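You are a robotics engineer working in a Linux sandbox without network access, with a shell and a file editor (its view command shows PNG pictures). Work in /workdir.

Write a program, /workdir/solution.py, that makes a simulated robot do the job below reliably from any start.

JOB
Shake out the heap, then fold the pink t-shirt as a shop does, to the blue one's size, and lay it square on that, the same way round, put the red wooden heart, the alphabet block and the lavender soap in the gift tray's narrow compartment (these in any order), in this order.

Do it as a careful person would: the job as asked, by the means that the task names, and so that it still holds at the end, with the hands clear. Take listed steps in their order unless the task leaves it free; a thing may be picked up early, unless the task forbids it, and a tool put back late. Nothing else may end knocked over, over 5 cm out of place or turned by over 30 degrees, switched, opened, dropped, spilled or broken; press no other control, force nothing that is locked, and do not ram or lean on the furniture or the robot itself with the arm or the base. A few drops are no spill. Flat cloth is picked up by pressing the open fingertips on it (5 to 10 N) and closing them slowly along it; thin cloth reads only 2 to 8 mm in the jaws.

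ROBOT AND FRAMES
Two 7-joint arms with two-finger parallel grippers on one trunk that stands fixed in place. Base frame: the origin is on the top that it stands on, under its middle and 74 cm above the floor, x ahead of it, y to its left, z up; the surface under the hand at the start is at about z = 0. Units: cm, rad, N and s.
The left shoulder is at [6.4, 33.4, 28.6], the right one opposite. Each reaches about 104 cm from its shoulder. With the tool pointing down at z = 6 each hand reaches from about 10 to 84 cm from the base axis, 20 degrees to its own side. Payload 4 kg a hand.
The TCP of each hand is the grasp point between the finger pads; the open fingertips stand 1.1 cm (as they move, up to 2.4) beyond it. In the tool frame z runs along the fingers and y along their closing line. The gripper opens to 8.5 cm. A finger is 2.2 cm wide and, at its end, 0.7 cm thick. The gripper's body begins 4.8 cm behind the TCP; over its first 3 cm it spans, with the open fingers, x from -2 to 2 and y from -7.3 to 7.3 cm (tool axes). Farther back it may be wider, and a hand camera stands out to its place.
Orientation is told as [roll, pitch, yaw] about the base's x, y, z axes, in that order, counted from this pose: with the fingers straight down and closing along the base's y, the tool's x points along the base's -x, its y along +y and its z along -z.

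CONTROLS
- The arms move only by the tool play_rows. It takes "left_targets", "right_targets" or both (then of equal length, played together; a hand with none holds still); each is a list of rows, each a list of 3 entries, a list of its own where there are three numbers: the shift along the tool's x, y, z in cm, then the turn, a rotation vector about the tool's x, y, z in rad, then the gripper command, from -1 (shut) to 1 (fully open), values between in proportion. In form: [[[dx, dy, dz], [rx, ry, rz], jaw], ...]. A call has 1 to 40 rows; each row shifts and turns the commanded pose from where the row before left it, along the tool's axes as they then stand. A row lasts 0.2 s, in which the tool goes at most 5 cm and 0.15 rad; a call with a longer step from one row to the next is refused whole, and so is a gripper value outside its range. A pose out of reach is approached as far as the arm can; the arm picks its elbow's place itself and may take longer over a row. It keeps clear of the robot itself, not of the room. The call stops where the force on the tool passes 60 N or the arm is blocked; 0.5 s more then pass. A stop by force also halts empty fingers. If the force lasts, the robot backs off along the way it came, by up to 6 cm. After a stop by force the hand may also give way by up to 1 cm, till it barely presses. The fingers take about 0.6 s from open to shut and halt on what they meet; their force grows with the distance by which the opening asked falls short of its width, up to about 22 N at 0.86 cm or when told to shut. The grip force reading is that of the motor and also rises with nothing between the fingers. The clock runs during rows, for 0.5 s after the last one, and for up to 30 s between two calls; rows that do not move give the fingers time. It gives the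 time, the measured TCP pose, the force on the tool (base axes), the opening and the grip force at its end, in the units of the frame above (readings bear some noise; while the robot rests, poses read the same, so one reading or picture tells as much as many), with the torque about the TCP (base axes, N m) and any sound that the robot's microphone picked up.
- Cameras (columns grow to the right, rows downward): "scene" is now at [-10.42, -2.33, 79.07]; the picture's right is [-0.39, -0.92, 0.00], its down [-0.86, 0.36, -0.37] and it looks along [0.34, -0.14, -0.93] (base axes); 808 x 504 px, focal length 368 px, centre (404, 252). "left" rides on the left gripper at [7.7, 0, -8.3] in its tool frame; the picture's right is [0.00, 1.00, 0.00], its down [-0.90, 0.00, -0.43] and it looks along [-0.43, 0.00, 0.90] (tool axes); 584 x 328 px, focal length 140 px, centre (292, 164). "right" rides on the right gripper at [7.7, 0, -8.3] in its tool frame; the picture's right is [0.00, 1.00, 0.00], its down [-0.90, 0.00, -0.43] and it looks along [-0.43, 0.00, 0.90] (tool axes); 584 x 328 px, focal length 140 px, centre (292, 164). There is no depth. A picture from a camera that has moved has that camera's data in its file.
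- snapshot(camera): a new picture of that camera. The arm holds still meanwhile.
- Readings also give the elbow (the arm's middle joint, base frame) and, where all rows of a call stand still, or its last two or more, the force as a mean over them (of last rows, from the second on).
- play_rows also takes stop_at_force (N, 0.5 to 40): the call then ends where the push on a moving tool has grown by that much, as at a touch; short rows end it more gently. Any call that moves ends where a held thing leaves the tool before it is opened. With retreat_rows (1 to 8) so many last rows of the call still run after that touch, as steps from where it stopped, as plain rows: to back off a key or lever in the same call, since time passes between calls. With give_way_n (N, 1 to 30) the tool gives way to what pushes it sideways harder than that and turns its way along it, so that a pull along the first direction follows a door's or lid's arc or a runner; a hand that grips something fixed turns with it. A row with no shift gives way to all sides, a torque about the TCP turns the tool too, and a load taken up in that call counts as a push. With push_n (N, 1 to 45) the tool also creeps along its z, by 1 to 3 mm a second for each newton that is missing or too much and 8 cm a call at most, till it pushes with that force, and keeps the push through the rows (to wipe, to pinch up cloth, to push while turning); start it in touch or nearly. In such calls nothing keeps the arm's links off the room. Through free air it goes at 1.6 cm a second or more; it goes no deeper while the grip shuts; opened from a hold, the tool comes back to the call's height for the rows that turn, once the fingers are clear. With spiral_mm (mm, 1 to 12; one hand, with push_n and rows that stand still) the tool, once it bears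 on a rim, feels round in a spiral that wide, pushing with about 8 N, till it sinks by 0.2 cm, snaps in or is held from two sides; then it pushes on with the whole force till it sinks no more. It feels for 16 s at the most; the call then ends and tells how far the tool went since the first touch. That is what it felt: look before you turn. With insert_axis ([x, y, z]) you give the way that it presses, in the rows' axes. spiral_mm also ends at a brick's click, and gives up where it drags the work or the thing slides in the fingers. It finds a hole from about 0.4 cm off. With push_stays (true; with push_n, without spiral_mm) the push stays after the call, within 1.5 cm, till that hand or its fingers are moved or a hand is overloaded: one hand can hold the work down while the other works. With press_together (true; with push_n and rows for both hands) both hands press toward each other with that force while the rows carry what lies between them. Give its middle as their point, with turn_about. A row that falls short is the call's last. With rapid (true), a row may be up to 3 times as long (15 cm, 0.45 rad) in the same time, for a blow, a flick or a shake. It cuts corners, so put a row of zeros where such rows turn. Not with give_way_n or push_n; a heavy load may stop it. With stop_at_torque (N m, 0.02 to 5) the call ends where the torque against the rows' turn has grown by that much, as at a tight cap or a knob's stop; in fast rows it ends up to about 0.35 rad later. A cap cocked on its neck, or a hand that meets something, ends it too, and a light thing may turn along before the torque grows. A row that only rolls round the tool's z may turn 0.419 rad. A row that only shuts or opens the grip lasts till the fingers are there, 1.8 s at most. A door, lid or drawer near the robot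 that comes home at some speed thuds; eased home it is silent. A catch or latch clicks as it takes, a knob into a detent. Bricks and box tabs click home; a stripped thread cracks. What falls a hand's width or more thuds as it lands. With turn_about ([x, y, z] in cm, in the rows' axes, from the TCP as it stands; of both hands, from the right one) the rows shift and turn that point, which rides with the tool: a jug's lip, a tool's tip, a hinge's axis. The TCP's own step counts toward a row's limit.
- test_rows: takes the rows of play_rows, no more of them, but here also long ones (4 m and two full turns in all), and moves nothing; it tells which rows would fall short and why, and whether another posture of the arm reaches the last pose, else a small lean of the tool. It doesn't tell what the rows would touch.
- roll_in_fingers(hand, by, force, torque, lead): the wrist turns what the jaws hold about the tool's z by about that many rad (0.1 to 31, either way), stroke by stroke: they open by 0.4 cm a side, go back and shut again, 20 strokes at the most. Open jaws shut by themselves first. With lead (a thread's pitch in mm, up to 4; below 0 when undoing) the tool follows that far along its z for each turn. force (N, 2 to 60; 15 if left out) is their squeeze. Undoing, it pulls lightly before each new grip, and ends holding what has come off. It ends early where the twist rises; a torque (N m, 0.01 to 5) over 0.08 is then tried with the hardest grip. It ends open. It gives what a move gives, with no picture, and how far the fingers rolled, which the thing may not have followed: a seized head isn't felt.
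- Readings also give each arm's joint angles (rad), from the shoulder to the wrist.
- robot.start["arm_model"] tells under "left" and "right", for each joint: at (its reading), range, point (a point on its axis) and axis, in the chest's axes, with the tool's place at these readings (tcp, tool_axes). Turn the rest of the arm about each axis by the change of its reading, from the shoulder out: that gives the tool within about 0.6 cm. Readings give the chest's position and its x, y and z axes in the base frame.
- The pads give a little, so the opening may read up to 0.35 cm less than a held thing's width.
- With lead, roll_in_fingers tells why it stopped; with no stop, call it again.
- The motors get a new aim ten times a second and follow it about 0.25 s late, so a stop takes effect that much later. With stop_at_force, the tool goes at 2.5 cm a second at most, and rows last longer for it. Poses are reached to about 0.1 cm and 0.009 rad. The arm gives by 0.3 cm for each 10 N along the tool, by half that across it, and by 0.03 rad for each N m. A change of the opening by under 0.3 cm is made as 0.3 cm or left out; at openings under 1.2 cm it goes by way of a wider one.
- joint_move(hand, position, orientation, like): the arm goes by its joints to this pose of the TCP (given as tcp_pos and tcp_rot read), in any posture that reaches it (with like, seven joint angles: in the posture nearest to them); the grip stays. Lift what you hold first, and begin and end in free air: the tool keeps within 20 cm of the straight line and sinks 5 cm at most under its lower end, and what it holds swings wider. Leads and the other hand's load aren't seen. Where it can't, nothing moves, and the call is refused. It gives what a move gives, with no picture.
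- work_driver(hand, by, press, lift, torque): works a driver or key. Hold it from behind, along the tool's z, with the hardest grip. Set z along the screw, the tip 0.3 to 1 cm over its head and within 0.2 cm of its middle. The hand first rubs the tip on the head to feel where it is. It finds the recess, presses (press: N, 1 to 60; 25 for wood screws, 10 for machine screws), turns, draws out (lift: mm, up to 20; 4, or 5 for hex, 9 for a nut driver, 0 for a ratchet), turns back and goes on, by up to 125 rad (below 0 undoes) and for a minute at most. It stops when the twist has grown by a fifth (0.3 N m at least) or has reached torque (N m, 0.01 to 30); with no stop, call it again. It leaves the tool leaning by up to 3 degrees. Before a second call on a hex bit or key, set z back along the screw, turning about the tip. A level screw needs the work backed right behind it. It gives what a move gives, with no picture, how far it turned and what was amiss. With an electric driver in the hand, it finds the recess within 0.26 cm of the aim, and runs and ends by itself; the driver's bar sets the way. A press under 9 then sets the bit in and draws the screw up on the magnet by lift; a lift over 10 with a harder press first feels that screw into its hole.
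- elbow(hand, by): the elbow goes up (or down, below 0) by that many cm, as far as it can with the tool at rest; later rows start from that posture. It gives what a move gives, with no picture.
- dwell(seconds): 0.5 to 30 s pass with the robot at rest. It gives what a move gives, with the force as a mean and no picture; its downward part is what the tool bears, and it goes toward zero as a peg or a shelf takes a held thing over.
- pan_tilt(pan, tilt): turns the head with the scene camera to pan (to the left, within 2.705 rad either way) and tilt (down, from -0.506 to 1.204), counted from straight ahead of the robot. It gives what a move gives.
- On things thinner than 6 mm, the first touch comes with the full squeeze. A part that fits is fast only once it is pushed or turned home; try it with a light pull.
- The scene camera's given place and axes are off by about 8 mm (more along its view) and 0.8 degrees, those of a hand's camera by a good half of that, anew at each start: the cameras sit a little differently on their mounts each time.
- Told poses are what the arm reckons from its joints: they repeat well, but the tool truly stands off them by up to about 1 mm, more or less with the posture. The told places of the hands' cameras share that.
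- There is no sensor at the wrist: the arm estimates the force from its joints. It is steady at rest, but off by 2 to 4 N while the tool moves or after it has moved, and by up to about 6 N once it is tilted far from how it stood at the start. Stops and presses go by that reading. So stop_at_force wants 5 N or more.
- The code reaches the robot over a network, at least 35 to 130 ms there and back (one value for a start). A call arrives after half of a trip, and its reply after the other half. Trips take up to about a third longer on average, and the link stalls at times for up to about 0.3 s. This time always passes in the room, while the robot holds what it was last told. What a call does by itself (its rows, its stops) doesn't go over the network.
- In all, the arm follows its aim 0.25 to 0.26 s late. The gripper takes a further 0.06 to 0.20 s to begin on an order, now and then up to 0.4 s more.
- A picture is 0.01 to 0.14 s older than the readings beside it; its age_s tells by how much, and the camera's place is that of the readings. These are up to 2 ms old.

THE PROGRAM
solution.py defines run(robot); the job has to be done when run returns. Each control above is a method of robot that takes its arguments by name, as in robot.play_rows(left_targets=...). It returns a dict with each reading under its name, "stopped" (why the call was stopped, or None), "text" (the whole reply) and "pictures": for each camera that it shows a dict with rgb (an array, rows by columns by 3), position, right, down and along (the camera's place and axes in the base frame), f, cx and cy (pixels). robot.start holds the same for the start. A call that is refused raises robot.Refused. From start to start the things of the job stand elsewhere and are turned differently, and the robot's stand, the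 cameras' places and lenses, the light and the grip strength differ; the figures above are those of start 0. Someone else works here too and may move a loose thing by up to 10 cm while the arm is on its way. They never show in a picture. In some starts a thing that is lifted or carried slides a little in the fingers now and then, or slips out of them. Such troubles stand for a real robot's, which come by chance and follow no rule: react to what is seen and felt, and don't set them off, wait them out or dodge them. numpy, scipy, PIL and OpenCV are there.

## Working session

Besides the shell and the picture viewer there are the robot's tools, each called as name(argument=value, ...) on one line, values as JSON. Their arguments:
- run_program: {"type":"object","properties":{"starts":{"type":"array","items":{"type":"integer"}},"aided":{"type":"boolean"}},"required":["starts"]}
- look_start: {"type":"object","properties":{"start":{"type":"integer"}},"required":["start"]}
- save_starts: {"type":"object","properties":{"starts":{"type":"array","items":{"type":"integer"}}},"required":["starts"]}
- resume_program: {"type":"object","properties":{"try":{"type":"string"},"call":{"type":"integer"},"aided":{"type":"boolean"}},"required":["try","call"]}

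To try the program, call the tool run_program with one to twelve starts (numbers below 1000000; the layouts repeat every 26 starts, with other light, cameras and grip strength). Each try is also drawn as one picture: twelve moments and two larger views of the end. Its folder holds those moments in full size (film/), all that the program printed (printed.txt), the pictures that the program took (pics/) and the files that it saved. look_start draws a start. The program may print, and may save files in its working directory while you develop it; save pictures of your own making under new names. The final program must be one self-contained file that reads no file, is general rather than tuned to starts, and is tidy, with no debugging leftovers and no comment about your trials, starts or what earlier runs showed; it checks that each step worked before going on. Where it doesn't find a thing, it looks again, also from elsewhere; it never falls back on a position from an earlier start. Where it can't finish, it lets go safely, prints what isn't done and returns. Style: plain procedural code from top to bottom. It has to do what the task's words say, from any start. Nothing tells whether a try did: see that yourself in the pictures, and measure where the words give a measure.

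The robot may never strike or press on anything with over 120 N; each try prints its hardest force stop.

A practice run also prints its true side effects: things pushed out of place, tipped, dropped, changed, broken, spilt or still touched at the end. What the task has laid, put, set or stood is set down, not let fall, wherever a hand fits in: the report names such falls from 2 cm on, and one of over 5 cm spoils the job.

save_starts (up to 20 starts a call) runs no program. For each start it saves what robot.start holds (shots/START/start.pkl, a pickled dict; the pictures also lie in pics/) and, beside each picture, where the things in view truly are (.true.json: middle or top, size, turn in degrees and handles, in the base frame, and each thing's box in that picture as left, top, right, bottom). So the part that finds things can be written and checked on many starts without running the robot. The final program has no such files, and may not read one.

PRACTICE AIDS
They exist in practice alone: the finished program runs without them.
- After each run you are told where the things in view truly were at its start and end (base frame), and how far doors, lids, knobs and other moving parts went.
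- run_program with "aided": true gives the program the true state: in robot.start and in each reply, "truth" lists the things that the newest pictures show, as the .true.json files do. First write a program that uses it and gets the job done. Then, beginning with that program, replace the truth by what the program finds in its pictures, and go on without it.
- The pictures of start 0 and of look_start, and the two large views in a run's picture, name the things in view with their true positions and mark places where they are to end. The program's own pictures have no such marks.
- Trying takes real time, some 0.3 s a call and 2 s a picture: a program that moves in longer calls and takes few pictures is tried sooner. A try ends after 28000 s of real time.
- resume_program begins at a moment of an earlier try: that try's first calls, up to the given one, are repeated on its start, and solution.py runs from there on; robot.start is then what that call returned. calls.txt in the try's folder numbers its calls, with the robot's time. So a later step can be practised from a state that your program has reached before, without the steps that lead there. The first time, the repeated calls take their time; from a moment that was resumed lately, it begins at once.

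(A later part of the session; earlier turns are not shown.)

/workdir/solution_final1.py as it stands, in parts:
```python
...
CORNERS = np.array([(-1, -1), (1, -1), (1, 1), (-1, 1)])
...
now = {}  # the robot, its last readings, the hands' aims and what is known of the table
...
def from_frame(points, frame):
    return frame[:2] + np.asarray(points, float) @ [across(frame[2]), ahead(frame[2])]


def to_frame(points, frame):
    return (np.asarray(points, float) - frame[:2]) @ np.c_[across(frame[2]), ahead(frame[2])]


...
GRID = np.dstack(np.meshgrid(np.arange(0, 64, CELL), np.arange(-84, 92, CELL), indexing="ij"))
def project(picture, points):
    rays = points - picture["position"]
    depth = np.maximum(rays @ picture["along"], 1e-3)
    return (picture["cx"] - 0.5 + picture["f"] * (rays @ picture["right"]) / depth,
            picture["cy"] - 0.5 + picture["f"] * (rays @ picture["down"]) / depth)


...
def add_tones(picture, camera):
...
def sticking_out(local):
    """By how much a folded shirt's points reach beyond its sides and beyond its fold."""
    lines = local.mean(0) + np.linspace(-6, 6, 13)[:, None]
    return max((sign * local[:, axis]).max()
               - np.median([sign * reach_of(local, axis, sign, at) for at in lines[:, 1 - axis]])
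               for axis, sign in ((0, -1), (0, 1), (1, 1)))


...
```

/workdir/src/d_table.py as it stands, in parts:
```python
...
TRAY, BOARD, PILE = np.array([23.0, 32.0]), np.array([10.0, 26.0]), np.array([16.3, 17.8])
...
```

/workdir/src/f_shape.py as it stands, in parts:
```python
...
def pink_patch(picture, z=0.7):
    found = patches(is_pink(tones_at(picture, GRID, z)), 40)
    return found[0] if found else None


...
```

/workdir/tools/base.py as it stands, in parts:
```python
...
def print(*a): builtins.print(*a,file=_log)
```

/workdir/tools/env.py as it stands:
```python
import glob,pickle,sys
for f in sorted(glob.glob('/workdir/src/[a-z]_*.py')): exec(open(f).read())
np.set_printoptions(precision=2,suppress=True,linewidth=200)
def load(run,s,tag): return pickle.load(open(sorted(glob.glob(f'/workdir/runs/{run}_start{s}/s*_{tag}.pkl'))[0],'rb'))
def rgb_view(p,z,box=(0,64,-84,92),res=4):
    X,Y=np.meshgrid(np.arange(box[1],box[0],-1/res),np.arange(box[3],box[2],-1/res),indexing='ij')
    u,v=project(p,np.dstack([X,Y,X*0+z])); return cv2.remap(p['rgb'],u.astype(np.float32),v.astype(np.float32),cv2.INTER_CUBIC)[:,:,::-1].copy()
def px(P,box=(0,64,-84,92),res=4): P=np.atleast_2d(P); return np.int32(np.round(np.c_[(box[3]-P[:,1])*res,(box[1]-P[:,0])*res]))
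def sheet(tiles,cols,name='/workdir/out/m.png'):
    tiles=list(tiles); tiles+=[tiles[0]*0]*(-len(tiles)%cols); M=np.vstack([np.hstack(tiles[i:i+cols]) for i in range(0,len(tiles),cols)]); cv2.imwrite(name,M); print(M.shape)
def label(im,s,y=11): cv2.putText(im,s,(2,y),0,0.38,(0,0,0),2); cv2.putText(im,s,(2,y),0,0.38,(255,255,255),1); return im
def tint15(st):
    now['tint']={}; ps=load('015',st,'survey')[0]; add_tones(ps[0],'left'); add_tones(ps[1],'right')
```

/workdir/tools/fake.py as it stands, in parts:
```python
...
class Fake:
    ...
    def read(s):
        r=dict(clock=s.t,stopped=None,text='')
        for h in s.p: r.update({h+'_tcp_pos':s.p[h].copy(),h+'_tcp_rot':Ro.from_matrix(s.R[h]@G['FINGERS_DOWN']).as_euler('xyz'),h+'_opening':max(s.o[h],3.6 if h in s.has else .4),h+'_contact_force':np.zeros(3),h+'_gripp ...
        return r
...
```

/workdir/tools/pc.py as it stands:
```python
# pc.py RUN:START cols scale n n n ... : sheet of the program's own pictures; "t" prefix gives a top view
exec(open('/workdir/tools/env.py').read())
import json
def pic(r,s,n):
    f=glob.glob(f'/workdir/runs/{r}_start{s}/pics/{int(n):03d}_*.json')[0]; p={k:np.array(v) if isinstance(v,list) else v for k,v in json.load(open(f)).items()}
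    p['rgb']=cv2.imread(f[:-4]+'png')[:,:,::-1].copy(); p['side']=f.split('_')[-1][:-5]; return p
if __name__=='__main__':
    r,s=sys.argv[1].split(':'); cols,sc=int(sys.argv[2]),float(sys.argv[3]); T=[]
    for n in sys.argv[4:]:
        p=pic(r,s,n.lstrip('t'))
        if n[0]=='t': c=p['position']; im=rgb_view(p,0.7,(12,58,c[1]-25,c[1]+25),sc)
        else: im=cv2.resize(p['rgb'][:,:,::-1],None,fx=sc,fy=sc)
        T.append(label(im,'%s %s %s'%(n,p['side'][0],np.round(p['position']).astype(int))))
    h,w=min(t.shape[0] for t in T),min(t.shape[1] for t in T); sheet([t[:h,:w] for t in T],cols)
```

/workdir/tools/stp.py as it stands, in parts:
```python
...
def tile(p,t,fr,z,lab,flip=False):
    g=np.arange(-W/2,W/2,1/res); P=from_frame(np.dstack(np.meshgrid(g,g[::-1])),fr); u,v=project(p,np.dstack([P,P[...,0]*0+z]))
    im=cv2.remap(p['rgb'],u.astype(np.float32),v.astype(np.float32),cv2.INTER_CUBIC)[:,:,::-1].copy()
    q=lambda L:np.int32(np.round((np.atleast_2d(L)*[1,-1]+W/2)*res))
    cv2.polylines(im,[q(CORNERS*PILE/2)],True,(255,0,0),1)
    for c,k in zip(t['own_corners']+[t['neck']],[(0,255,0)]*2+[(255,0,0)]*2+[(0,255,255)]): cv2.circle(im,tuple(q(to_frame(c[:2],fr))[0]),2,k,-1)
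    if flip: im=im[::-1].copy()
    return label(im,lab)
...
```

```bash
cd /workdir; cat src/h_fold.py src/i_board.py; cat tools/final.py tools/build.sh tools/cap.py
```

```text
# ---------------------------------------------------------------- folding and stacking

SIDE_FOLD = 7.7    # from the shirt's middle line
HEM_FOLD = 16.3    # from the collar's end
LEAN_APART = 0.09  # of two hands that work close together


def plan_pair(grips, outward, ends, turn=0.0, apart=0.0):
    """Each hand's first and last aim for pinching two places of an edge and taking them on to their ends.

    Both may lean along the edge, which takes a wrist away from its shoulder and keeps the jaws level."""
    along = unit(grips[0] - grips[1])
    orders = [(left, right) for left, right in ((0, 1), (1, 0))
              if abs(wrap(bearing(grips[left] - grips[right]) - np.pi / 2)) < 2.3]
    plans = [{side: [aim_at(grips[k], 1, bearing(outward), along * (lean + apart * (1 - 2 * k))),
                     aim_at(ends[k], 6, bearing(outward) + turn, ahead(bearing(along) + turn) * apart * (1 - 2 * k))]
              for side, k in zip(SIDE, order)}
             for lean in sorted(np.arange(-5, 6) * 0.09, key=abs) for order in orders]
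    number, aims, effort = easiest(plans, 0.01)
    log('pair', effort, *[a[0] for a in aims.values()], 'tilt', jaw_tilt(aims))  #dbg
    return aims


def fold_over(grips, outward, line, z, apart=0.0):
    """Pinch an edge, carry it in an arc over a fold line through a place, lay it down and let go."""
    aims = plan_pair(grips, outward, grips - 2 * np.outer((grips - line) @ outward, outward), apart=apart)
    pinch({side: aims[side][0] for side in SIDE}, {side: outward for side in SIDE})
    paths = {}
    for side in SIDE:
        start = now["aim"][side][:2]
        radius = (start - line) @ outward
        paths[side] = [to(start - outward * radius * (1 - np.cos(angle)), z + 0.7 * radius * np.sin(angle), rows=2)
                       for angle in np.linspace(0, np.pi, 9)[2:]]
    move(paths)
    hands('turned')  #dbg
    let_go({side: -outward for side in SIDE})


def fold_side(points, frame, sign):
    """Fold a side of the shirt, with its sleeve, onto its back; the hem end gets a little narrower."""
    local = to_frame(points, frame)
    levels = reach_of(local, 1, -1, sign * 10) + 1.8, np.clip(local[(sign * local[:, 0]).argmax(), 1] - 0.3, 22, 26)
    grips = from_frame([(reach_of(local, 0, sign, y), y) for y in levels], frame)
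    fold_over(grips, sign * across(frame[2] - sign * 0.018), from_frame([sign * SIDE_FOLD, 26], frame), 1.2)


def near_corners(points, frame, inset):
    """The places to pinch at the end of a strip that is opposite its collar."""
    local = to_frame(points, frame)
    sides = [reach_of(local, 0, sign, local[:, 1].min() + 4) - sign * inset for sign in (-1, 1)]
    return np.array([(x, reach_of(local, 1, -1, x)) for x in sides])


def look_folded(heading, z, height, least, most):
    """The folded shirt's points, frame and size; raises Trouble unless it is square and of the size wanted."""
    patch, tones = look_down(now["shirt"], z, height)
    frame, size = box_around(GRID[patch], heading)
    log('FOLDED', frame, size, patch.sum() / 16 / size.prod(), roughness(patch, tones, within(frame, [12, 7])), score())  #dbg
    if (size < least).any() or (size > most).any() or patch.sum() * CELL ** 2 < 0.86 * size.prod():
        raise Trouble("a fold came out askew")
    if size[1] < 25 and roughness(patch, tones, within(frame, [12, 7])) > 13:
        raise Trouble("a fold came out rumpled")
    return GRID[patch], frame, size


def fold(frame, points):
    """Fold both sides in and the hem up to the collar; gives the folded shirt's points, frame and size."""
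    fold_side(points, frame, 1)
    fold_side(GRID[look_down(now["shirt"])[0]], frame, -1)
    now["shirt"] = from_frame([0, 16], frame)
    points, frame, size = look_folded(frame[2], 30, 1.0, (14.0, 31.5), (17.5, 35.8))
    fold_over(from_frame(near_corners(points, frame, 2.3), frame), -ahead(frame[2]),
              from_frame([0, size[1] / 2 - HEM_FOLD], frame), 2.0, LEAN_APART)
    now["shirt"] = from_frame([0, 8], frame)
    return look_folded(frame[2], 22, 1.5, (14.0, 15.8), (18.0, 19.3))


def stack(points, frame, size):
    """Lift the folded shirt by its fold and turn it over onto the pile, the collar touching first.

    While it hangs the fold is left slack and the wrists lean apart, which keeps the side folds from unrolling."""
    pile, edge = now["pile"], near_corners(points, frame, 1.6)
    aims = plan_pair(from_frame(edge, frame), -ahead(frame[2]), from_frame(edge * [1, -1], pile),
                     wrap(pile[2] - frame[2]), LEAN_APART)
    for side, (first, last) in aims.items():
        way = -reachable_axes(side, last)[:, 2]
        first[4:6] = unit(way[:2]) * min(np.arccos(min(way[2], 1)), 0.45)
    pinch({side: aims[side][0] for side in SIDE}, {side: -ahead(frame[2]) for side in SIDE}, 2.4)
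    held = {side: to_frame(now["aim"][side][:2], frame) for side in SIDE}
    hang = size[1] / 2 - np.mean([place[1] for place in held.values()])
    lifts, lays = {}, {}
    for side, (x, y) in held.items():
        lean, apart, last = now["aim"][side][4:6], -0.32 * SIDE[side], hang - size[1] / 2 - 0.2
        lifts[side] = [to(from_frame([0.92 * x, y + along * hang], frame), up * hang,
                          lean=lean + apart * min(up, 1) * across(frame[2]), rows=2)
                       for along, up in ((0.05, 0.25), (0.25, 0.6), (0.6, 0.95), (0.8, 1.45))]
        lays[side] = [to(from_frame([x * (0.92 if back > 0.3 else 1.08) - 0.15 - 0.35 * back,
                                     last - back * (hang + 1.5)], pile), PILE_TOP + 1 + up * hang,
                         aims[side][1][3], lean + apart * min(2 * back, 1) * across(pile[2]), rows=2)
                      for back, up in ((1, 1.25), (1, 0.92), (0.72, 0.78), (0.45, 0.52), (0.2, 0.22), (0, 0))]
    move(lifts)
    move({side: path[:1] for side, path in lays.items()}, step=3)
    now["shirt"] = pile[:2]
    move({side: path[1:] for side, path in lays.items()})
    hands('packet laid')  #dbg
    let_go({side: ahead(pile[2]) for side in SIDE}, 2.4)


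def look_at_pile():
    """Find the blue shirt anew, from near."""
    pile = find_pile(hover(now["pile"][:2], 26))
    if pile is None:
        pile = find_pile(hover(now["pile"][:2], 38))
    if pile is None:
        raise Trouble("the blue shirt is not in sight")
    now["pile"] = pile
    log('pile', pile, true('blue'))  #dbg
    map_table()


def sticking_out(local):
    """By how much a folded shirt's points reach beyond its sides and beyond its fold."""
    lines = local.mean(0) + np.linspace(-6, 6, 13)[:, None]
    return max((sign * local[:, axis]).max()
               - np.median([sign * reach_of(local, axis, sign, at) for at in lines[:, 1 - axis]])
               for axis, sign in ((0, -1), (0, 1), (1, 1)))


def check_stack():
    """Raises Trouble unless the pink shirt lies smooth and square on the blue one, its collar in the middle on top."""
    patch, tones = look_down(now["pile"][:2], 26, PILE_TOP + 1.4)
    local, inside = to_frame(GRID[patch], now["pile"]), ndimage.binary_erosion(patch, iterations=4)
    beyond, size = np.r_[local.max(0), -local.min(0)] - np.tile(PILE / 2, 2), np.ptp(local, axis=0)
    printed, light = inside & ~is_pink(tones), np.nan_to_num(tones[..., 2])
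    pleats = inside & (ndimage.grey_closing(light, size=7) - light > 0.3) & (distance_from(printed) > 0.6)
    near_edge = np.r_[from_frame([local[:, 0].mean(), local[:, 1].min()], now["pile"]), now["pile"][2]]
    collar, darkness = collar_seam(patch, tones, near_edge, *FRONT_SEAM)
    log('STACKED beyond', beyond, 'fill', len(local) / 16 / size.prod(), 'out', sticking_out(local), 'print', printed.sum() / 16, 'collar', collar, darkness, 'pleats', pleats.sum() / 16, true('pink'), true('blue'))  #dbg
    if (beyond.max() > 1.4 or beyond.min() < -2.0 or abs(size - PILE).max() > 2.2 or sticking_out(local) > 1.4
            or len(local) * CELL ** 2 < 0.83 * size.prod()):
        raise Trouble("the pink shirt does not lie square on the blue one")
    if pleats.sum() * CELL ** 2 > 1.0 or printed.sum() * CELL ** 2 < 5:
        raise Trouble("the pink shirt does not lie smooth")
    if darkness < 0.04 or abs(collar[0]) > 2.0:
        raise Trouble("the pink shirt's collar is not in the middle")


def lay_shirt_on_pile():
    folded = fold(*spread_out())
    look_at_pile()
    stack(*folded)
    check_stack()
# ---------------------------------------------------------------- making room

WORK_WIDTH = 52.0  # wanted between the tray and the board


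def way_for_board():
    """The board's middles after each of up to two pushes along its axes that best clear the table beside the tray."""
    board, body = now["board"], filled(CORNERS * BOARD / 2)
    room = distance_from(now["off_table"] | (GRID[..., 0] < NEAR_LIMIT - 1))
    least = min(at_places(room, from_frame(body, board)).min(), 2.0) - 0.3
    best = np.inf, []
    for end, axis in itertools.product(itertools.product(np.arange(-24, 25, 3.0), repeat=2), np.eye(2)):
        stops = np.array([(0, 0), end * axis, end])
        points = from_frame(body + np.linspace(stops[:2], stops[1:], 6).reshape(-1, 1, 2), board)
        if at_places(room, points).min() >= least:
            pushes = [(stops[k], stops[k + 1]) for k in (0, 1) if (stops[k] != stops[k + 1]).any()]
            fingers = [from_frame(a + unit(a - b) * (BOARD / 2 + 3), board)
                       for push in pushes for a, b in (push, push[::-1])]
            cramp = max([0] + [25.5 - np.linalg.norm(finger - SHOULDER["right"][:2]) for finger in fingers])
            cost = (max(points[-1, :, 1].max() - tray_edge() + WORK_WIDTH, 0)
                    + 0.15 * np.abs(end).sum() + len(pushes) + 0.3 * cramp)
            if cost < best[0]:
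                best = cost, [from_frame(stop, board) for _, stop in pushes]
    return best[1]


def look_at_board():
    for z in (22, 30, 38):
        board = find_board(hover(now["board"][:2], z))
        if board is not None:
            now["board"] = np.r_[board[:2], now["board"][2] + wrap(board[2] - now["board"][2], np.pi)]
            log('board', now["board"], true('green board'))  #dbg
            return now["board"]
    raise Trouble("the board is not in sight")


def push_board(goal):
    """Push the board by its edges, along the axes it had at the start, till its middle is at a place."""
    map_heights((tray_of(now["pile"]), TRAY + 2, PILE_TOP + 4))
    for _ in range(5):
        frame = np.r_[look_at_board()[:2], now["board_home"][2]]
        offset = to_frame(goal, frame)
        if abs(offset).max() < 1.5:
            return
        way = np.sign(offset) * np.eye(2)[abs(offset).argmax()]
        start, end = from_frame([-way * (BOARD / 2 + 2.6), way * (abs(offset) - BOARD / 2 - 1.1)], frame)
        aims = easiest([{side: [aim_at(place, 1, bearing(end - start) + np.pi / 2) for place in (start, end)]}
                        for side in SIDE])[1]
        (side, (aim, _)), = aims.items()
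        step_aside(OTHER[side], start, end)
        move({side: [rise(side, 10), to(start, 10, aim[3], (0, 0), 3.0), to(z=5.5)]})
        if lower(side) < 0.45:
            move({side: [to(end, 0)]}, step=1.2)
            hands('pushed')  #dbg
            move({side: [to(end + unit(start - end), rows=2)]})
            now["board"] = np.r_[from_frame(way * abs(offset), frame), frame[2]]
        move({side: [to(z=10)]})
    raise Trouble("the board does not go where it is pushed")


def choose_work_place():
    """Choose where the shirt is to lie for folding."""
    map_table()
    now["middle"] = np.array([38.0, np.clip(tray_edge() - WORK_WIDTH / 2, -12, 12)])
    now["place"], cost = free_place(SHIRT[SHIRT[:, 1] < 30], around(0, 0.4), FOLD_PINCHES)
    now["middle"] = from_frame([0, 15], now["place"])
    log('place', now['place'], cost)  #dbg
import glob,ast,re
s='\n\n\n'.join('\n'.join(l for l in open(f).read().rstrip().split('\n') if not l.rstrip().endswith('#dbg')) for f in sorted(glob.glob('/workdir/src/[a-z]_*.py')))+'\n'
for a,b in [('except Trouble as e:','except Trouble:'),
 ('    number, aims, effort = easiest(plans, 0.01)\n    return aims\n','    return easiest(plans, 0.01)[1]\n'),
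 ('number, aims, effort = easiest([plan','number, aims, _ = easiest([plan'),
 ('now["place"], cost = free_place','now["place"], _ = free_place'),
 ('    picture = look(side)\n    return picture\n','    return look(side)\n'),
 ('    picture = look(side)\n    patch = pink_patch(picture)\n','    patch = pink_patch(look(side))\n'),
 ('        picture = look(side)\n        found = find_item(name, picture)\n','        found = find_item(name, look(side))\n')]:
    assert a in s,a; s=s.replace(a,b)
open('/workdir/solution.py','w').write(s)
t=ast.parse(s)
for f in [n for n in ast.walk(t) if isinstance(n,ast.FunctionDef)]:
    st={n.id for n in ast.walk(f) if isinstance(n,ast.Name) and isinstance(n.ctx,ast.Store)}|{a.arg for a in f.args.args}
    ld={n.id for n in ast.walk(f) if isinstance(n,ast.Name) and isinstance(n.ctx,ast.Load)}
    if st-ld-{'_'}: print('unused in',f.name,st-ld-{'_'})
import builtins
top={n.name for n in t.body if isinstance(n,(ast.FunctionDef,ast.ClassDef))}|{x.id for n in t.body if isinstance(n,ast.Assign) for x in ast.walk(n) if isinstance(x,ast.Name) and isinstance(x.ctx,ast.Store)}
loads={n.id for n in ast.walk(t) if isinstance(n,ast.Name) and isinstance(n.ctx,ast.Load)}
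print('unused top',top-loads-{'run'})
known=top|set(dir(builtins))|{n.id for n in ast.walk(t) if isinstance(n,ast.Name) and isinstance(n.ctx,ast.Store)}|{a.arg for n in ast.walk(t) if isinstance(n,ast.arguments) for a in n.args+[x for x in (n.vararg,n.kwarg) if x]}|{'np','cv2','ndimage','cdist','Rotation','itertools','refusal','trouble'}|{n.name for n in ast.walk(t) if isinstance(n,ast.FunctionDef)}
print('undefined',loads-known)
print(len(s.split('\n')),'lines'); [print(i+1,len(l),l.strip()[:60]) for i,l in enumerate(s.split('\n')) if len(l)>120]
#!/bin/bash
# build.sh [extra_file] : development build with logging
cd /workdir; (for f in src/[a-z]_*.py src/dbg.py $1; do cat $f; echo; echo; done) > solution.py; python3 -c "import ast;ast.parse(open('solution.py').read())" && wc -l solution.py
TIME_FOR_SHIRT = 900
_attempt = attempt
def attempt(what, seconds, step, *a):
    done = []
    _attempt(what, seconds, lambda *b: (step(*b), done.append(1)), *a)
    if not done and 'folding' in what: raise Trouble('cap')
```

run_program(starts=[220,221,222,223,224,225,226,227,228,229,230,231], aided=false)

```text
start 220: the program ran to its end; ended at 504 s after 274 calls; force stops 0; side effects: none; picture: runs/045_start220/film.png
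truly, at the start (base frame, cm): pink baby t-shirt middle [36.3, 6.6, 3.0], its own corners (two of the hem, then the upper outer ends) [[37.8, 3.7, 0.1], [31.5, 1.2, 0.2], [28.6, 3.1, 0.1], [42.5, 11.8, 0.2]], the middle of its top edge [32.7, 5.3, 3.4], 22% lying open; red wooden heart middle [36.1, -20.1, 1.7], turned 100.0 degrees; gift tray's narrow compartment top [22.4, 43.6, 0.5], turned 80.0 degrees; alphabet block middle [28.5, -21.5, 2.6], turned 106.0 degrees; lavender soap middle [21.0, -22.9, 1.9], turned 95.0 degrees; small green board middle [28.5, -21.5, 0.4], turned 100.0 degrees
truly, at the end (base frame, cm): pink baby t-shirt middle [38.2, 40.8, 5.9], its own corners (two of the hem, then the upper outer ends) [[32.1, 40.3, 5.5], [32.9, 45.5, 5.4], [34.9, 37.0, 6.1], [36.6, 44.9, 7.2]], the middle of its top edge [29.1, 43.1, 4.4], 28% lying open; red wooden heart middle [21.3, 37.0, 1.4], turned -4.0 degrees; gift tray's narrow compartment top [22.4, 43.6, 0.5], turned 80.0 degrees; alphabet block middle [23.4, 49.8, 2.3], turned 170.0 degrees; lavender soap middle [22.6, 43.3, 1.6], turned 170.0 degrees; folded blue baby t-shirt middle [38.3, 40.9, 3.5], turned 80.0 degrees; small green board middle [28.5, -21.8, 0.4], turned 101.0 degrees; folded yellow baby t-shirt middle [37.9, 41.7, 1.5], turned 79.0 degrees; white gift tray middle [34.0, 41.5, 1.3], turned 80.0 degrees

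start 221: the program ran to its end; ended at 531 s after 285 calls; force stops 0; side effects: none; picture: runs/045_start221/film.png
truly, at the start (base frame, cm): pink baby t-shirt middle [24.0, -51.8, 3.4], its own corners (two of the hem, then the upper outer ends) [[29.7, -49.7, 0.2], [26.3, -50.4, 0.2], [17.9, -44.4, 0.6], [24.5, -61.7, 0.1]], the middle of its top edge [15.0, -53.4, 0.8], 23% lying open; red wooden heart middle [36.0, -25.7, 1.7], turned -162.0 degrees; gift tray's narrow compartment top [26.8, 16.3, 0.5], turned 97.0 degrees; alphabet block middle [38.4, -33.1, 2.6], turned -156.0 degrees; lavender soap middle [40.8, -40.3, 1.9], turned -167.0 degrees; small green board middle [38.4, -33.1, 0.4], turned -162.0 degrees; folded blue baby t-shirt middle [42.7, 18.4, 3.5], turned 97.0 degrees; folded yellow baby t-shirt middle [42.1, 17.9, 1.5], turned 97.0 degrees; white gift tray middle [38.5, 17.7, 1.3], turned 97.0 degrees
truly, at the end (base frame, cm): pink baby t-shirt middle [43.3, 19.0, 6.0], its own corners (two of the hem, then the upper outer ends) [[35.6, 14.1, 5.3], [35.2, 21.4, 5.2], [42.2, 19.8, 5.0], [39.9, 22.5, 7.3]], the middle of its top edge [35.0, 19.8, 5.3], 26% lying open; red wooden heart middle [27.5, 10.1, 1.4], turned -155.0 degrees; gift tray's narrow compartment top [26.8, 16.3, 0.5], turned 97.0 degrees; alphabet block middle [26.0, 22.8, 2.3], turned -173.0 degrees; lavender soap middle [26.6, 16.3, 1.6], turned -173.0 degrees; folded blue baby t-shirt middle [42.7, 18.4, 3.5], turned 97.0 degrees; folded yellow baby t-shirt middle [42.1, 17.9, 1.5], turned 97.0 degrees; white gift tray middle [38.5, 17.7, 1.3], turned 97.0 degrees; small green board middle [38.3, -33.0, 0.4], turned -162.0 degrees

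start 222: the program ran to its end; ended at 520 s after 264 calls; force stops 0; side effects: none; picture: runs/045_start222/film.png
truly, at the start (base frame, cm): pink baby t-shirt middle [28.0, -30.2, 3.4], its own corners (two of the hem, then the upper outer ends) [[33.1, -26.7, 0.2], [29.9, -28.1, 0.2], [20.4, -24.4, 0.6], [30.9, -39.5, 0.1]], the middle of its top edge [19.7, -33.9, 0.8], 23% lying open; red wooden heart middle [34.6, -9.9, 1.7], turned 98.0 degrees; gift tray's narrow compartment top [26.3, 48.5, 0.5], turned 112.0 degrees; alphabet block middle [26.9, -10.9, 2.6], turned 104.0 degrees; lavender soap middle [19.4, -11.9, 1.9], turned 93.0 degrees; small green board middle [26.9, -10.9, 0.4], turned 98.0 degrees
truly, at the end (base frame, cm): pink baby t-shirt middle [43.0, 55.2, 6.0], its own corners (two of the hem, then the upper outer ends) [[36.4, 48.6, 5.9], [33.9, 56.4, 5.1], [40.4, 51.5, 5.7], [41.0, 58.0, 6.9]], the middle of its top edge [35.3, 50.9, 6.1], 27% lying open; red wooden heart middle [29.0, 42.5, 1.4], turned -151.0 degrees; gift tray's narrow compartment top [26.3, 48.5, 0.5], turned 112.0 degrees; alphabet block middle [24.1, 54.5, 2.3], turned -158.0 degrees; lavender soap middle [26.7, 48.6, 1.6], turned -158.0 degrees; small green board middle [27.1, -11.0, 0.4], turned 97.0 degrees; folded blue baby t-shirt middle [41.3, 54.6, 3.5], turned 112.0 degrees

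start 223: the program ran to its end; ended at 483 s after 245 calls; force stops 0; side effects: none; picture: runs/045_start223/film.png
truly, at the start (base frame, cm): pink baby t-shirt middle [29.4, -29.3, 3.4], its own corners (two of the hem, then the upper outer ends) [[34.4, -25.7, 0.2], [31.3, -27.2, 0.2], [21.6, -23.7, 0.6], [32.5, -38.6, 0.1]], the middle of its top edge [21.2, -33.2, 0.8], 24% lying open; red wooden heart middle [44.7, -0.1, 1.7], turned 89.0 degrees; gift tray's narrow compartment top [25.1, 59.3, 0.5], turned 84.0 degrees; alphabet block middle [36.9, 0.0, 2.6], turned 95.0 degrees; lavender soap middle [29.3, 0.1, 1.9], turned 84.0 degrees; small green board middle [36.9, 0.0, 0.4], turned 89.0 degrees
truly, at the end (base frame, cm): pink baby t-shirt middle [42.2, 57.9, 6.1], its own corners (two of the hem, then the upper outer ends) [[36.0, 55.2, 5.3], [36.7, 63.3, 5.3], [39.3, 52.7, 5.9], [38.3, 61.1, 6.7]], the middle of its top edge [33.3, 59.2, 4.7], 27% lying open; red wooden heart middle [24.8, 52.7, 1.4], turned 173.0 degrees; gift tray's narrow compartment top [25.1, 59.3, 0.5], turned 84.0 degrees; alphabet block middle [25.7, 65.6, 2.3], turned 174.0 degrees; lavender soap middle [25.1, 59.3, 1.6], turned 174.0 degrees; small green board middle [36.8, 0.1, 0.4], turned 90.0 degrees

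start 224: the program ran to its end; ended at 564 s after 316 calls; force stops 0; side effects: none; picture: runs/045_start224/film.png
truly, at the start (base frame, cm): pink baby t-shirt middle [15.8, -45.4, 3.4], its own corners (two of the hem, then the upper outer ends) [[18.8, -40.1, 0.2], [16.6, -42.8, 0.2], [6.4, -43.7, 0.6], [22.6, -52.5, 0.1]], the middle of its top edge [10.0, -52.5, 0.8], 23% lying open; red wooden heart middle [47.0, -26.1, 1.7], turned 55.0 degrees; gift tray's narrow compartment top [26.0, 23.9, 0.5], turned 98.0 degrees; alphabet block middle [40.7, -21.7, 2.6], turned 61.0 degrees; lavender soap middle [34.4, -17.3, 1.9], turned 50.0 degrees; small green board middle [40.7, -21.7, 0.4], turned 55.0 degrees; folded blue baby t-shirt middle [41.9, 26.2, 3.5], turned 98.0 degrees
truly, at the end (base frame, cm): pink baby t-shirt middle [43.5, 26.0, 5.8], its own corners (two of the hem, then the upper outer ends) [[35.5, 21.5, 5.4], [35.2, 27.8, 6.1], [43.0, 22.7, 5.4], [40.3, 30.4, 6.5]], the middle of its top edge [34.7, 25.4, 6.1], 27% lying open; red wooden heart middle [27.4, 17.0, 1.4], turned 10.0 degrees; gift tray's narrow compartment top [26.0, 23.8, 0.5], turned 98.0 degrees; alphabet block middle [25.0, 30.2, 2.3], turned 8.0 degrees; lavender soap middle [26.2, 22.8, 1.6], turned 7.0 degrees; folded blue baby t-shirt middle [42.0, 26.2, 3.5], turned 98.0 degrees; folded yellow baby t-shirt middle [41.4, 25.6, 1.5], turned 97.0 degrees; small green board middle [41.0, -21.7, 0.4], turned 55.0 degrees; white gift tray middle [37.7, 25.4, 1.3], turned 98.0 degrees

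start 225: the program ran to its end; ended at 726 s after 375 calls; force stops 0; side effects: none; picture: runs/045_start225/film.png
truly, at the start (base frame, cm): pink baby t-shirt middle [34.6, 5.7, 3.4], its own corners (two of the hem, then the upper outer ends) [[30.7, 10.4, 0.2], [32.4, 7.4, 0.2], [29.5, -2.3, 0.6], [43.6, 9.4, 0.1]], the middle of its top edge [38.9, -2.3, 0.8], 23% lying open; red wooden heart middle [40.9, -12.0, 1.7], turned 120.0 degrees; gift tray's narrow compartment top [23.9, 33.2, 0.5], turned 107.0 degrees; alphabet block middle [34.2, -15.9, 2.6], turned 126.0 degrees; lavender soap middle [27.6, -19.7, 1.9], turned 115.0 degrees; small green board middle [34.2, -15.9, 0.4], turned 120.0 degrees
truly, at the end (base frame, cm): pink baby t-shirt middle [40.7, 38.1, 5.8], its own corners (two of the hem, then the upper outer ends) [[33.7, 31.0, 6.6], [30.8, 37.4, 5.5], [40.9, 34.2, 5.5], [41.6, 39.8, 6.4]], the middle of its top edge [33.0, 36.6, 6.6], 27% lying open; red wooden heart middle [26.0, 26.5, 1.4], turned 46.0 degrees; gift tray's narrow compartment top [23.9, 33.2, 0.5], turned 107.0 degrees; alphabet block middle [22.1, 39.1, 2.3], turned 107.0 degrees; lavender soap middle [23.8, 33.0, 1.6], turned 18.0 degrees; folded blue baby t-shirt middle [39.3, 38.1, 3.5], turned 107.0 degrees; folded yellow baby t-shirt middle [38.9, 37.4, 1.5], turned 106.0 degrees; small green board middle [34.3, -16.5, 0.4], turned 120.0 degrees; white gift tray middle [35.2, 36.7, 1.3], turned 107.0 degrees

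start 226: the program ran to its end; ended at 2581 s after 1343 calls; force stops 0; side effects: none; picture: runs/045_start226/film.png
truly, at the start (base frame, cm): pink baby t-shirt middle [34.6, 10.7, 3.4], its own corners (two of the hem, then the upper outer ends) [[30.7, 15.4, 0.2], [32.4, 12.4, 0.2], [29.5, 2.7, 0.6], [43.6, 14.4, 0.1]], the middle of its top edge [38.9, 2.7, 0.8], 23% lying open; red wooden heart middle [45.7, -18.2, 1.7], turned 86.0 degrees; gift tray's narrow compartment top [23.9, 46.1, 0.5], turned 108.0 degrees; alphabet block middle [37.9, -17.7, 2.6], turned 92.0 degrees; lavender soap middle [30.4, -17.2, 1.9], turned 81.0 degrees; small green board middle [37.9, -17.7, 0.4], turned 86.0 degrees
truly, at the end (base frame, cm): pink baby t-shirt middle [40.6, 51.8, 6.1], its own corners (two of the hem, then the upper outer ends) [[34.3, 43.9, 5.3], [32.4, 52.1, 5.5], [37.9, 55.5, 5.5], [40.5, 47.7, 6.2]], the middle of its top edge [33.1, 48.5, 5.6], 25% lying open; red wooden heart middle [26.1, 39.8, 1.4], turned -163.0 degrees; gift tray's narrow compartment top [24.0, 46.1, 0.5], turned 108.0 degrees; alphabet block middle [22.0, 52.1, 2.3], turned -161.0 degrees; lavender soap middle [24.1, 46.0, 1.6], turned -162.0 degrees; small green board middle [37.8, -17.9, 0.4], turned 87.0 degrees; folded blue baby t-shirt middle [39.3, 51.3, 3.5], turned 109.0 degrees; folded yellow baby t-shirt middle [38.8, 50.6, 1.5], turned 108.0 degrees; white gift tray middle [35.2, 49.8, 1.3], turned 108.0 degrees

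start 227: the program ran to its end; ended at 518 s after 288 calls; force stops 0; side effects: none; picture: runs/045_start227/film.png
truly, at the start (base frame, cm): pink baby t-shirt middle [34.7, 5.4, 3.0], its own corners (two of the hem, then the upper outer ends) [[33.2, 8.3, 0.1], [39.5, 10.8, 0.2], [42.4, 8.9, 0.1], [28.5, 0.2, 0.1]], the middle of its top edge [38.3, 6.7, 3.4], 22% lying open; red wooden heart middle [33.2, -23.3, 1.7], turned -67.0 degrees; gift tray's narrow compartment top [26.7, 35.8, 0.5], turned 97.0 degrees; alphabet block middle [40.3, -20.3, 2.6], turned -61.0 degrees; lavender soap middle [47.3, -17.3, 1.9], turned -72.0 degrees; small green board middle [40.3, -20.3, 0.4], turned -67.0 degrees
truly, at the end (base frame, cm): pink baby t-shirt middle [44.1, 37.7, 6.1], its own corners (two of the hem, then the upper outer ends) [[36.6, 28.4, 5.8], [38.2, 40.3, 5.4], [44.0, 34.3, 5.1], [39.5, 39.9, 7.5]], the middle of its top edge [36.5, 37.7, 4.7], 27% lying open; red wooden heart middle [27.1, 29.3, 1.4], turned -172.0 degrees; gift tray's narrow compartment top [26.7, 35.8, 0.5], turned 97.0 degrees; alphabet block middle [26.0, 42.3, 2.3], turned 6.0 degrees; lavender soap middle [26.9, 35.8, 1.6], turned 7.0 degrees; folded blue baby t-shirt middle [42.7, 38.0, 3.5], turned 97.0 degrees; small green board middle [40.2, -20.4, 0.4], turned -67.0 degrees; folded yellow baby t-shirt middle [42.1, 37.5, 1.5], turned 97.0 degrees; white gift tray middle [38.4, 37.3, 1.3], turned 97.0 degrees

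start 228: the program ran to its end; ended at 951 s after 496 calls; force stops 0; side effects: none; picture: runs/045_start228/film.png
truly, at the start (base frame, cm): pink baby t-shirt middle [36.3, 6.5, 3.0], its own corners (two of the hem, then the upper outer ends) [[37.8, 3.7, 0.1], [31.5, 1.2, 0.2], [28.6, 3.1, 0.1], [42.5, 11.8, 0.2]], the middle of its top edge [32.7, 5.3, 3.4], 22% lying open; red wooden heart middle [35.6, -23.2, 1.7], turned 96.0 degrees; gift tray's narrow compartment top [24.4, 42.2, 0.5], turned 102.0 degrees; alphabet block middle [27.9, -24.1, 2.6], turned 102.0 degrees; lavender soap middle [20.3, -24.9, 1.9], turned 91.0 degrees; small green board middle [27.9, -24.1, 0.4], turned 96.0 degrees
truly, at the end (base frame, cm): pink baby t-shirt middle [42.3, 45.8, 5.9], its own corners (two of the hem, then the upper outer ends) [[36.2, 39.3, 5.6], [35.8, 50.9, 5.5], [38.8, 42.3, 6.1], [39.2, 48.6, 6.2]], the middle of its top edge [34.2, 43.0, 4.7], 28% lying open; red wooden heart middle [26.0, 36.2, 1.4], turned 14.0 degrees; gift tray's narrow compartment top [24.4, 42.2, 0.5], turned 102.0 degrees; alphabet block middle [23.1, 48.7, 2.3], turned -167.0 degrees; lavender soap middle [24.7, 42.5, 1.6], turned -167.0 degrees; small green board middle [28.0, -23.7, 0.4], turned 96.0 degrees; folded blue baby t-shirt middle [40.2, 45.8, 3.5], turned 103.0 degrees; folded yellow baby t-shirt middle [39.6, 45.2, 1.5], turned 102.0 degrees; white gift tray middle [35.9, 44.7, 1.3], turned 102.0 degrees

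start 229: the program ran to its end; ended at 529 s after 286 calls; force stops 0; side effects: none; picture: runs/045_start229/film.png
truly, at the start (base frame, cm): pink baby t-shirt middle [16.8, -55.9, 3.4], its own corners (two of the hem, then the upper outer ends) [[22.7, -54.1, 0.2], [19.2, -54.6, 0.2], [11.2, -48.2, 0.6], [16.8, -65.8, 0.1]], the middle of its top edge [7.7, -57.0, 0.8], 23% lying open; red wooden heart middle [30.1, -25.3, 1.7], turned -126.0 degrees; gift tray's narrow compartment top [21.2, 20.9, 0.5], turned 85.0 degrees; alphabet block middle [36.4, -29.8, 2.6], turned -120.0 degrees; lavender soap middle [42.6, -34.2, 1.9], turned -131.0 degrees; small green board middle [36.4, -29.8, 0.4], turned -126.0 degrees; folded blue baby t-shirt middle [37.3, 19.8, 3.5], turned 86.0 degrees; folded yellow baby t-shirt middle [36.9, 20.2, 1.5], turned 85.0 degrees; white gift tray middle [33.0, 20.0, 1.3], turned 85.0 degrees
truly, at the end (base frame, cm): pink baby t-shirt middle [38.2, 19.3, 5.9], its own corners (two of the hem, then the upper outer ends) [[30.1, 16.7, 5.6], [30.8, 25.6, 5.3], [35.8, 15.1, 5.5], [35.8, 21.7, 6.3]], the middle of its top edge [29.8, 20.9, 5.5], 28% lying open; red wooden heart middle [20.5, 14.7, 1.4], turned -132.0 degrees; gift tray's narrow compartment top [21.2, 20.9, 0.5], turned 85.0 degrees; alphabet block middle [21.4, 27.4, 2.3], turned 175.0 degrees; lavender soap middle [21.3, 20.8, 1.6], turned 175.0 degrees; folded blue baby t-shirt middle [37.3, 19.8, 3.5], turned 86.0 degrees; folded yellow baby t-shirt middle [36.9, 20.2, 1.5], turned 85.0 degrees; small green board middle [36.7, -29.9, 0.4], turned -126.0 degrees; white gift tray middle [33.0, 20.0, 1.3], turned 85.0 degrees

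start 230: the program ran to its end; ended at 679 s after 350 calls; force stops 0; side effects: none; picture: runs/045_start230/film.png
truly, at the start (base frame, cm): pink baby t-shirt middle [15.8, -57.4, 3.4], its own corners (two of the hem, then the upper outer ends) [[19.3, -52.4, 0.2], [16.9, -54.8, 0.2], [6.6, -54.6, 0.6], [21.8, -65.2, 0.1]], the middle of its top edge [9.3, -63.8, 0.8], 23% lying open; red wooden heart middle [48.0, -46.3, 1.7], turned 0.0 degrees; gift tray's narrow compartment top [23.9, 22.8, 0.5], turned 106.0 degrees; alphabet block middle [48.0, -38.5, 2.6], turned 6.0 degrees; lavender soap middle [48.1, -30.9, 1.9], turned -5.0 degrees; small green board middle [48.0, -38.5, 0.4], turned 0.0 degrees
truly, at the end (base frame, cm): pink baby t-shirt middle [40.0, 26.9, 5.7], its own corners (two of the hem, then the upper outer ends) [[33.2, 23.8, 5.3], [30.0, 28.9, 5.0], [38.7, 22.8, 5.5], [37.1, 28.7, 5.9]], the middle of its top edge [31.7, 25.3, 4.7], 28% lying open; red wooden heart middle [26.0, 16.5, 1.4], turned 20.0 degrees; gift tray's narrow compartment top [23.9, 22.8, 0.5], turned 106.0 degrees; alphabet block middle [21.7, 28.7, 2.3], turned 16.0 degrees; lavender soap middle [24.6, 22.9, 1.6], turned 16.0 degrees; folded blue baby t-shirt middle [39.3, 27.5, 3.5], turned 107.0 degrees; folded yellow baby t-shirt middle [38.8, 26.9, 1.5], turned 106.0 degrees; white gift tray middle [35.2, 26.1, 1.3], turned 106.0 degrees; small green board middle [47.9, -38.8, 0.4], turned 0.0 degrees

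start 231: the program ran to its end; ended at 544 s after 289 calls; force stops 0; side effects: none; picture: runs/045_start231/film.png
truly, at the start (base frame, cm): pink baby t-shirt middle [36.4, 6.3, 3.4], its own corners (two of the hem, then the upper outer ends) [[40.3, 1.5, 0.2], [38.6, 4.6, 0.2], [41.5, 14.3, 0.6], [27.4, 2.6, 0.1]], the middle of its top edge [32.1, 14.3, 0.8], 23% lying open; red wooden heart middle [42.3, -16.4, 1.7], turned 118.0 degrees; gift tray's narrow compartment top [24.9, 43.6, 0.5], turned 106.0 degrees; alphabet block middle [35.5, -20.0, 2.6], turned 124.0 degrees; lavender soap middle [28.7, -23.5, 1.9], turned 113.0 degrees; small green board middle [35.5, -20.0, 0.4], turned 118.0 degrees
truly, at the end (base frame, cm): pink baby t-shirt middle [42.1, 48.4, 5.9], its own corners (two of the hem, then the upper outer ends) [[34.9, 42.8, 5.6], [31.9, 51.4, 5.6], [41.7, 45.2, 5.9], [41.2, 51.1, 5.9]], the middle of its top edge [34.8, 45.0, 6.1], 27% lying open; red wooden heart middle [26.3, 37.7, 1.4], turned -120.0 degrees; gift tray's narrow compartment top [24.9, 43.6, 0.5], turned 106.0 degrees; alphabet block middle [23.0, 49.9, 2.3], turned -164.0 degrees; lavender soap middle [25.3, 43.7, 1.6], turned -163.0 degrees; small green board middle [35.4, -20.0, 0.4], turned 118.0 degrees; folded blue baby t-shirt middle [40.4, 48.4, 3.5], turned 107.0 degrees; folded yellow baby t-shirt middle [39.9, 47.7, 1.5], turned 106.0 degrees; white gift tray middle [36.3, 47.0, 1.3], turned 106.0 degrees
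```

```bash
cd /workdir; cp solution.py solution_final2.py; rm -rf src_final2; cp -r src src_final2; for s in $(seq 220 231); do echo "$s: $(cat runs/045_start$s/printed.txt | head -3)"; done; ls runs/045_start220/film; cat tools/stk.py | head -30
```

```text
220: 
221: 
222: 
223: 
224: 
225: 
226: 
227: 
228: 
229: 
230: 
231: 
00_0s.png
01_28s.png
02_52s.png
03_78s.png
04_105s.png
05_136s.png
06_169s.png
07_215s.png
08_268s.png
09_334s.png
10_415s.png
11_504s.png
exec(open('/workdir/tools/env.py').read())
tiles=[]; res=12; W=26
for a in sys.argv[1:]:
    r,s,n=a.split(':'); f=glob.glob(f'runs/{r}_start{s}/s{int(n):03d}_*.pkl')[0]
    things,truth,tint=pickle.load(open(f,'rb')); p=things[0]
    t=truth['pink baby t-shirt']; b=truth['folded blue baby t-shirt']; pile=np.r_[b['centre'][:2],np.radians(b['yaw']-90)]
    g=np.arange(-W/2,W/2,1/res); P=from_frame(np.dstack(np.meshgrid(g,g[::-1])),pile); u,v=project(p,np.dstack([P,P[...,0]*0+5.5]))
    im=cv2.remap(p['rgb'],u.astype(np.float32),v.astype(np.float32),cv2.INTER_CUBIC)[:,:,::-1].copy()
    q=lambda L:np.int32(np.round((np.atleast_2d(L)*[1,-1]+W/2)*res))
    cv2.polylines(im,[q(CORNERS*PILE/2)],True,(255,0,0),1)
    for c,k in zip(t['own_corners']+[t['neck']],[(0,255,0)]*2+[(255,0,0)]*2+[(0,255,255)]): cv2.circle(im,tuple(q(to_frame(c[:2],pile))[0]),2,k,-1)
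    tiles.append(label(im,a[4:]+' top %.1f'%t['top_z']))
sheet(tiles,min(len(tiles),5))
```

```bash
cd /workdir; cat > tools/fin.py <<'E'
# fin.py RUN start:x:y:yaw ... : last picture from over the pile, in the true blue shirt's frame (blue box = its size, red = +2.5 cm)
__name__='x'; exec(open('/workdir/tools/pc.py').read())
run=sys.argv[1]; T=[]; res=11; W=28
for a in sys.argv[2:]:
    s,x,y,yaw=a.split(':'); pile=np.array([float(x),float(y),np.radians(float(yaw)-90)]); best=None
    for f in sorted(glob.glob(f'/workdir/runs/{run}_start{s}/pics/*.json'),key=lambda f:int(f.split('/')[-1].split('_')[0])):
        c=np.array(json.load(open(f))['position'])
        if abs(c[1]-pile[1])<5 and 34<c[2]<40 and -2<c[0]-pile[0]<12: best=f.split('/')[-1].split('_')[0]
    p=pic(run,s,best)
    g=np.arange(-W/2,W/2,1/res); P=from_frame(np.dstack(np.meshgrid(g,g[::-1])),pile); u,v=project(p,np.dstack([P,P[...,0]*0+5.5]))
    im=cv2.remap(p['rgb'],u.astype(np.float32),v.astype(np.float32),cv2.INTER_CUBIC)[:,:,::-1].copy()
    q=lambda L:np.int32(np.round((np.atleast_2d(L)*[1,-1]+W/2)*res))
    cv2.polylines(im,[q(CORNERS*PILE/2)],True,(255,0,0),1); cv2.polylines(im,[q(CORNERS*(PILE/2+2.5))],True,(0,0,255),1)
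    now['tint']={}; first=pic(run,s,sorted(glob.glob(f'/workdir/runs/{run}_start{s}/pics/0[01]*_{p["side"]}.json'))[1].split('/')[-1][:3]); add_tones(first,p['side']); add_tones(p,p['side'])
    patch=pink_patch(p,5.5); L=to_frame(GRID[patch],pile)
    print(s,'pic',best,'size-pile',np.ptp(L,axis=0)-PILE,'beyond',np.r_[L.max(0),-L.min(0)]-np.tile(PILE/2,2),'out %.1f'%sticking_out(L))
    T.append(label(im,s+' '+best))
sheet(T,4)
E
python3 tools/fin.py 045 220:38.3:40.9:80 221:42.7:18.4:97 222:41.3:54.6:112 223:41.1:57.9:84 224:42:26.2:98 225:39.3:38.1:107 226:39.3:51.3:109 227:42.7:38:97 228:40.2:45.8:103 229:37.3:19.8:86 230:39.3:27.5:107 231:40.4:48.4:107
```

```text
220 pic 240 size-pile [-0.14  0.67] beyond [ 0.55 -0.7  -0.69  1.36] out 0.3
221 pic 242 size-pile [-0.14  0.19] beyond [-1.03  0.45  0.89 -0.26] out 0.4
222 pic 230 size-pile [1.12 0.59] beyond [ 0.04  1.4   1.08 -0.81] out 0.5
223 pic 208 size-pile [0.26 1.64] beyond [-0.07  0.61  0.34  1.04] out 0.6
224 pic 226 size-pile [-0.18  0.65] beyond [ 0.15  0.84 -0.33 -0.18] out 0.2
225 pic 324 size-pile [-0.21  0.3 ] beyond [ 0.15  0.81 -0.37 -0.51] out 0.2
226 pic 1344 size-pile [0.35 1.1 ] beyond [ 0.61  1.2  -0.26 -0.1 ] out 0.7
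227 pic 217 size-pile [ 1.34 -0.73] beyond [ 1.2   0.88  0.14 -1.61] out 0.9
228 pic 456 size-pile [-0.11 -0.86] beyond [ 0.81  0.51 -0.92 -1.37] out 0.2
229 pic 216 size-pile [0.16 1.3 ] beyond [ 0.66  0.47 -0.5   0.83] out 0.2
230 pic 293 size-pile [0.37 0.06] beyond [ 0.76 -0.6  -0.39  0.66] out 0.7
231 pic 202 size-pile [-0.24 -0.38] beyond [ 0.39  0.59 -0.63 -0.97] out 0.2
(924, 1232, 3)
```

View /workdir/out/m.png

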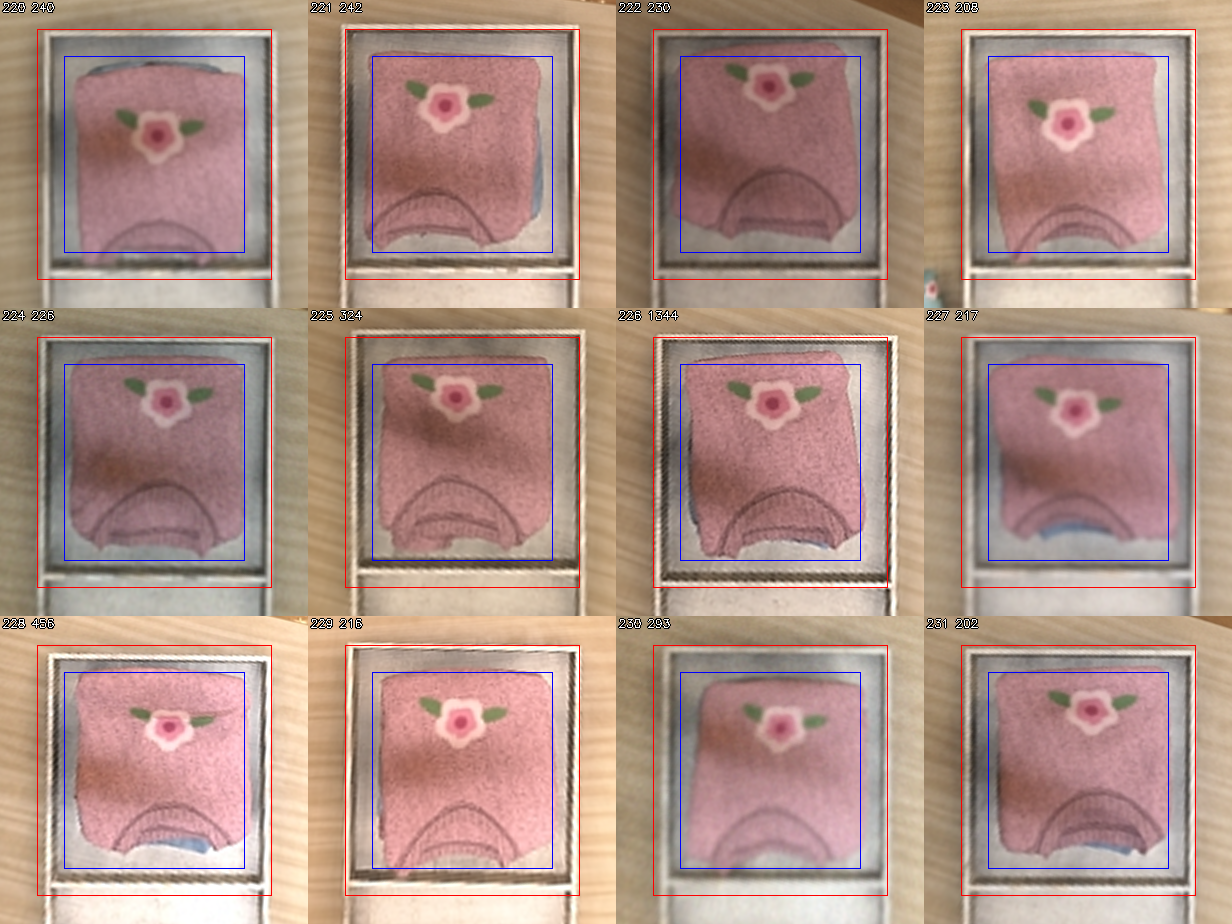

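```bash
cd /workdir; sed -n 1,3p runs/045_start226/calls.txt; cut -d' ' -f4- runs/045_start226/calls.txt | sort | uniq -c; cat > tools/seq.py <<'E'
# seq.py RUN:START cols first count : top views of all look_down pictures (camera about 38 high)
__name__='x'; exec(open('/workdir/tools/pc.py').read())
r,s=sys.argv[1].split(':'); cols,first,count=map(int,sys.argv[2:5]); T=[]
fs=sorted(glob.glob(f'/workdir/runs/{r}_start{s}/pics/*.json'),key=lambda f:int(f.split('/')[-1].split('_')[0]))
N=[int(f.split('/')[-1].split('_')[0]) for f in fs]; P=[np.array(json.load(open(f))['position']) for f in fs]
sel=[n for n,c in zip(N,P) if 29<c[2]<42.5 and n>20]
print(len(sel))
for n in sel[first:first+count]:
    p=pic(r,s,n); T.append(label(rgb_view(p,0.7,(10,60,-32,42),2.6),'%d %s'%(n,p['side'][0])))
sheet(T,cols)
E
python3 tools/seq.py 045:226 8 0 64
```

```text
1 7.9 s joint_move
2 16.1 s joint_move
3 16.9 s play_rows
      2 joint_move
   1062 play_rows
    279 snapshot
100
(1040, 1544, 3)
```

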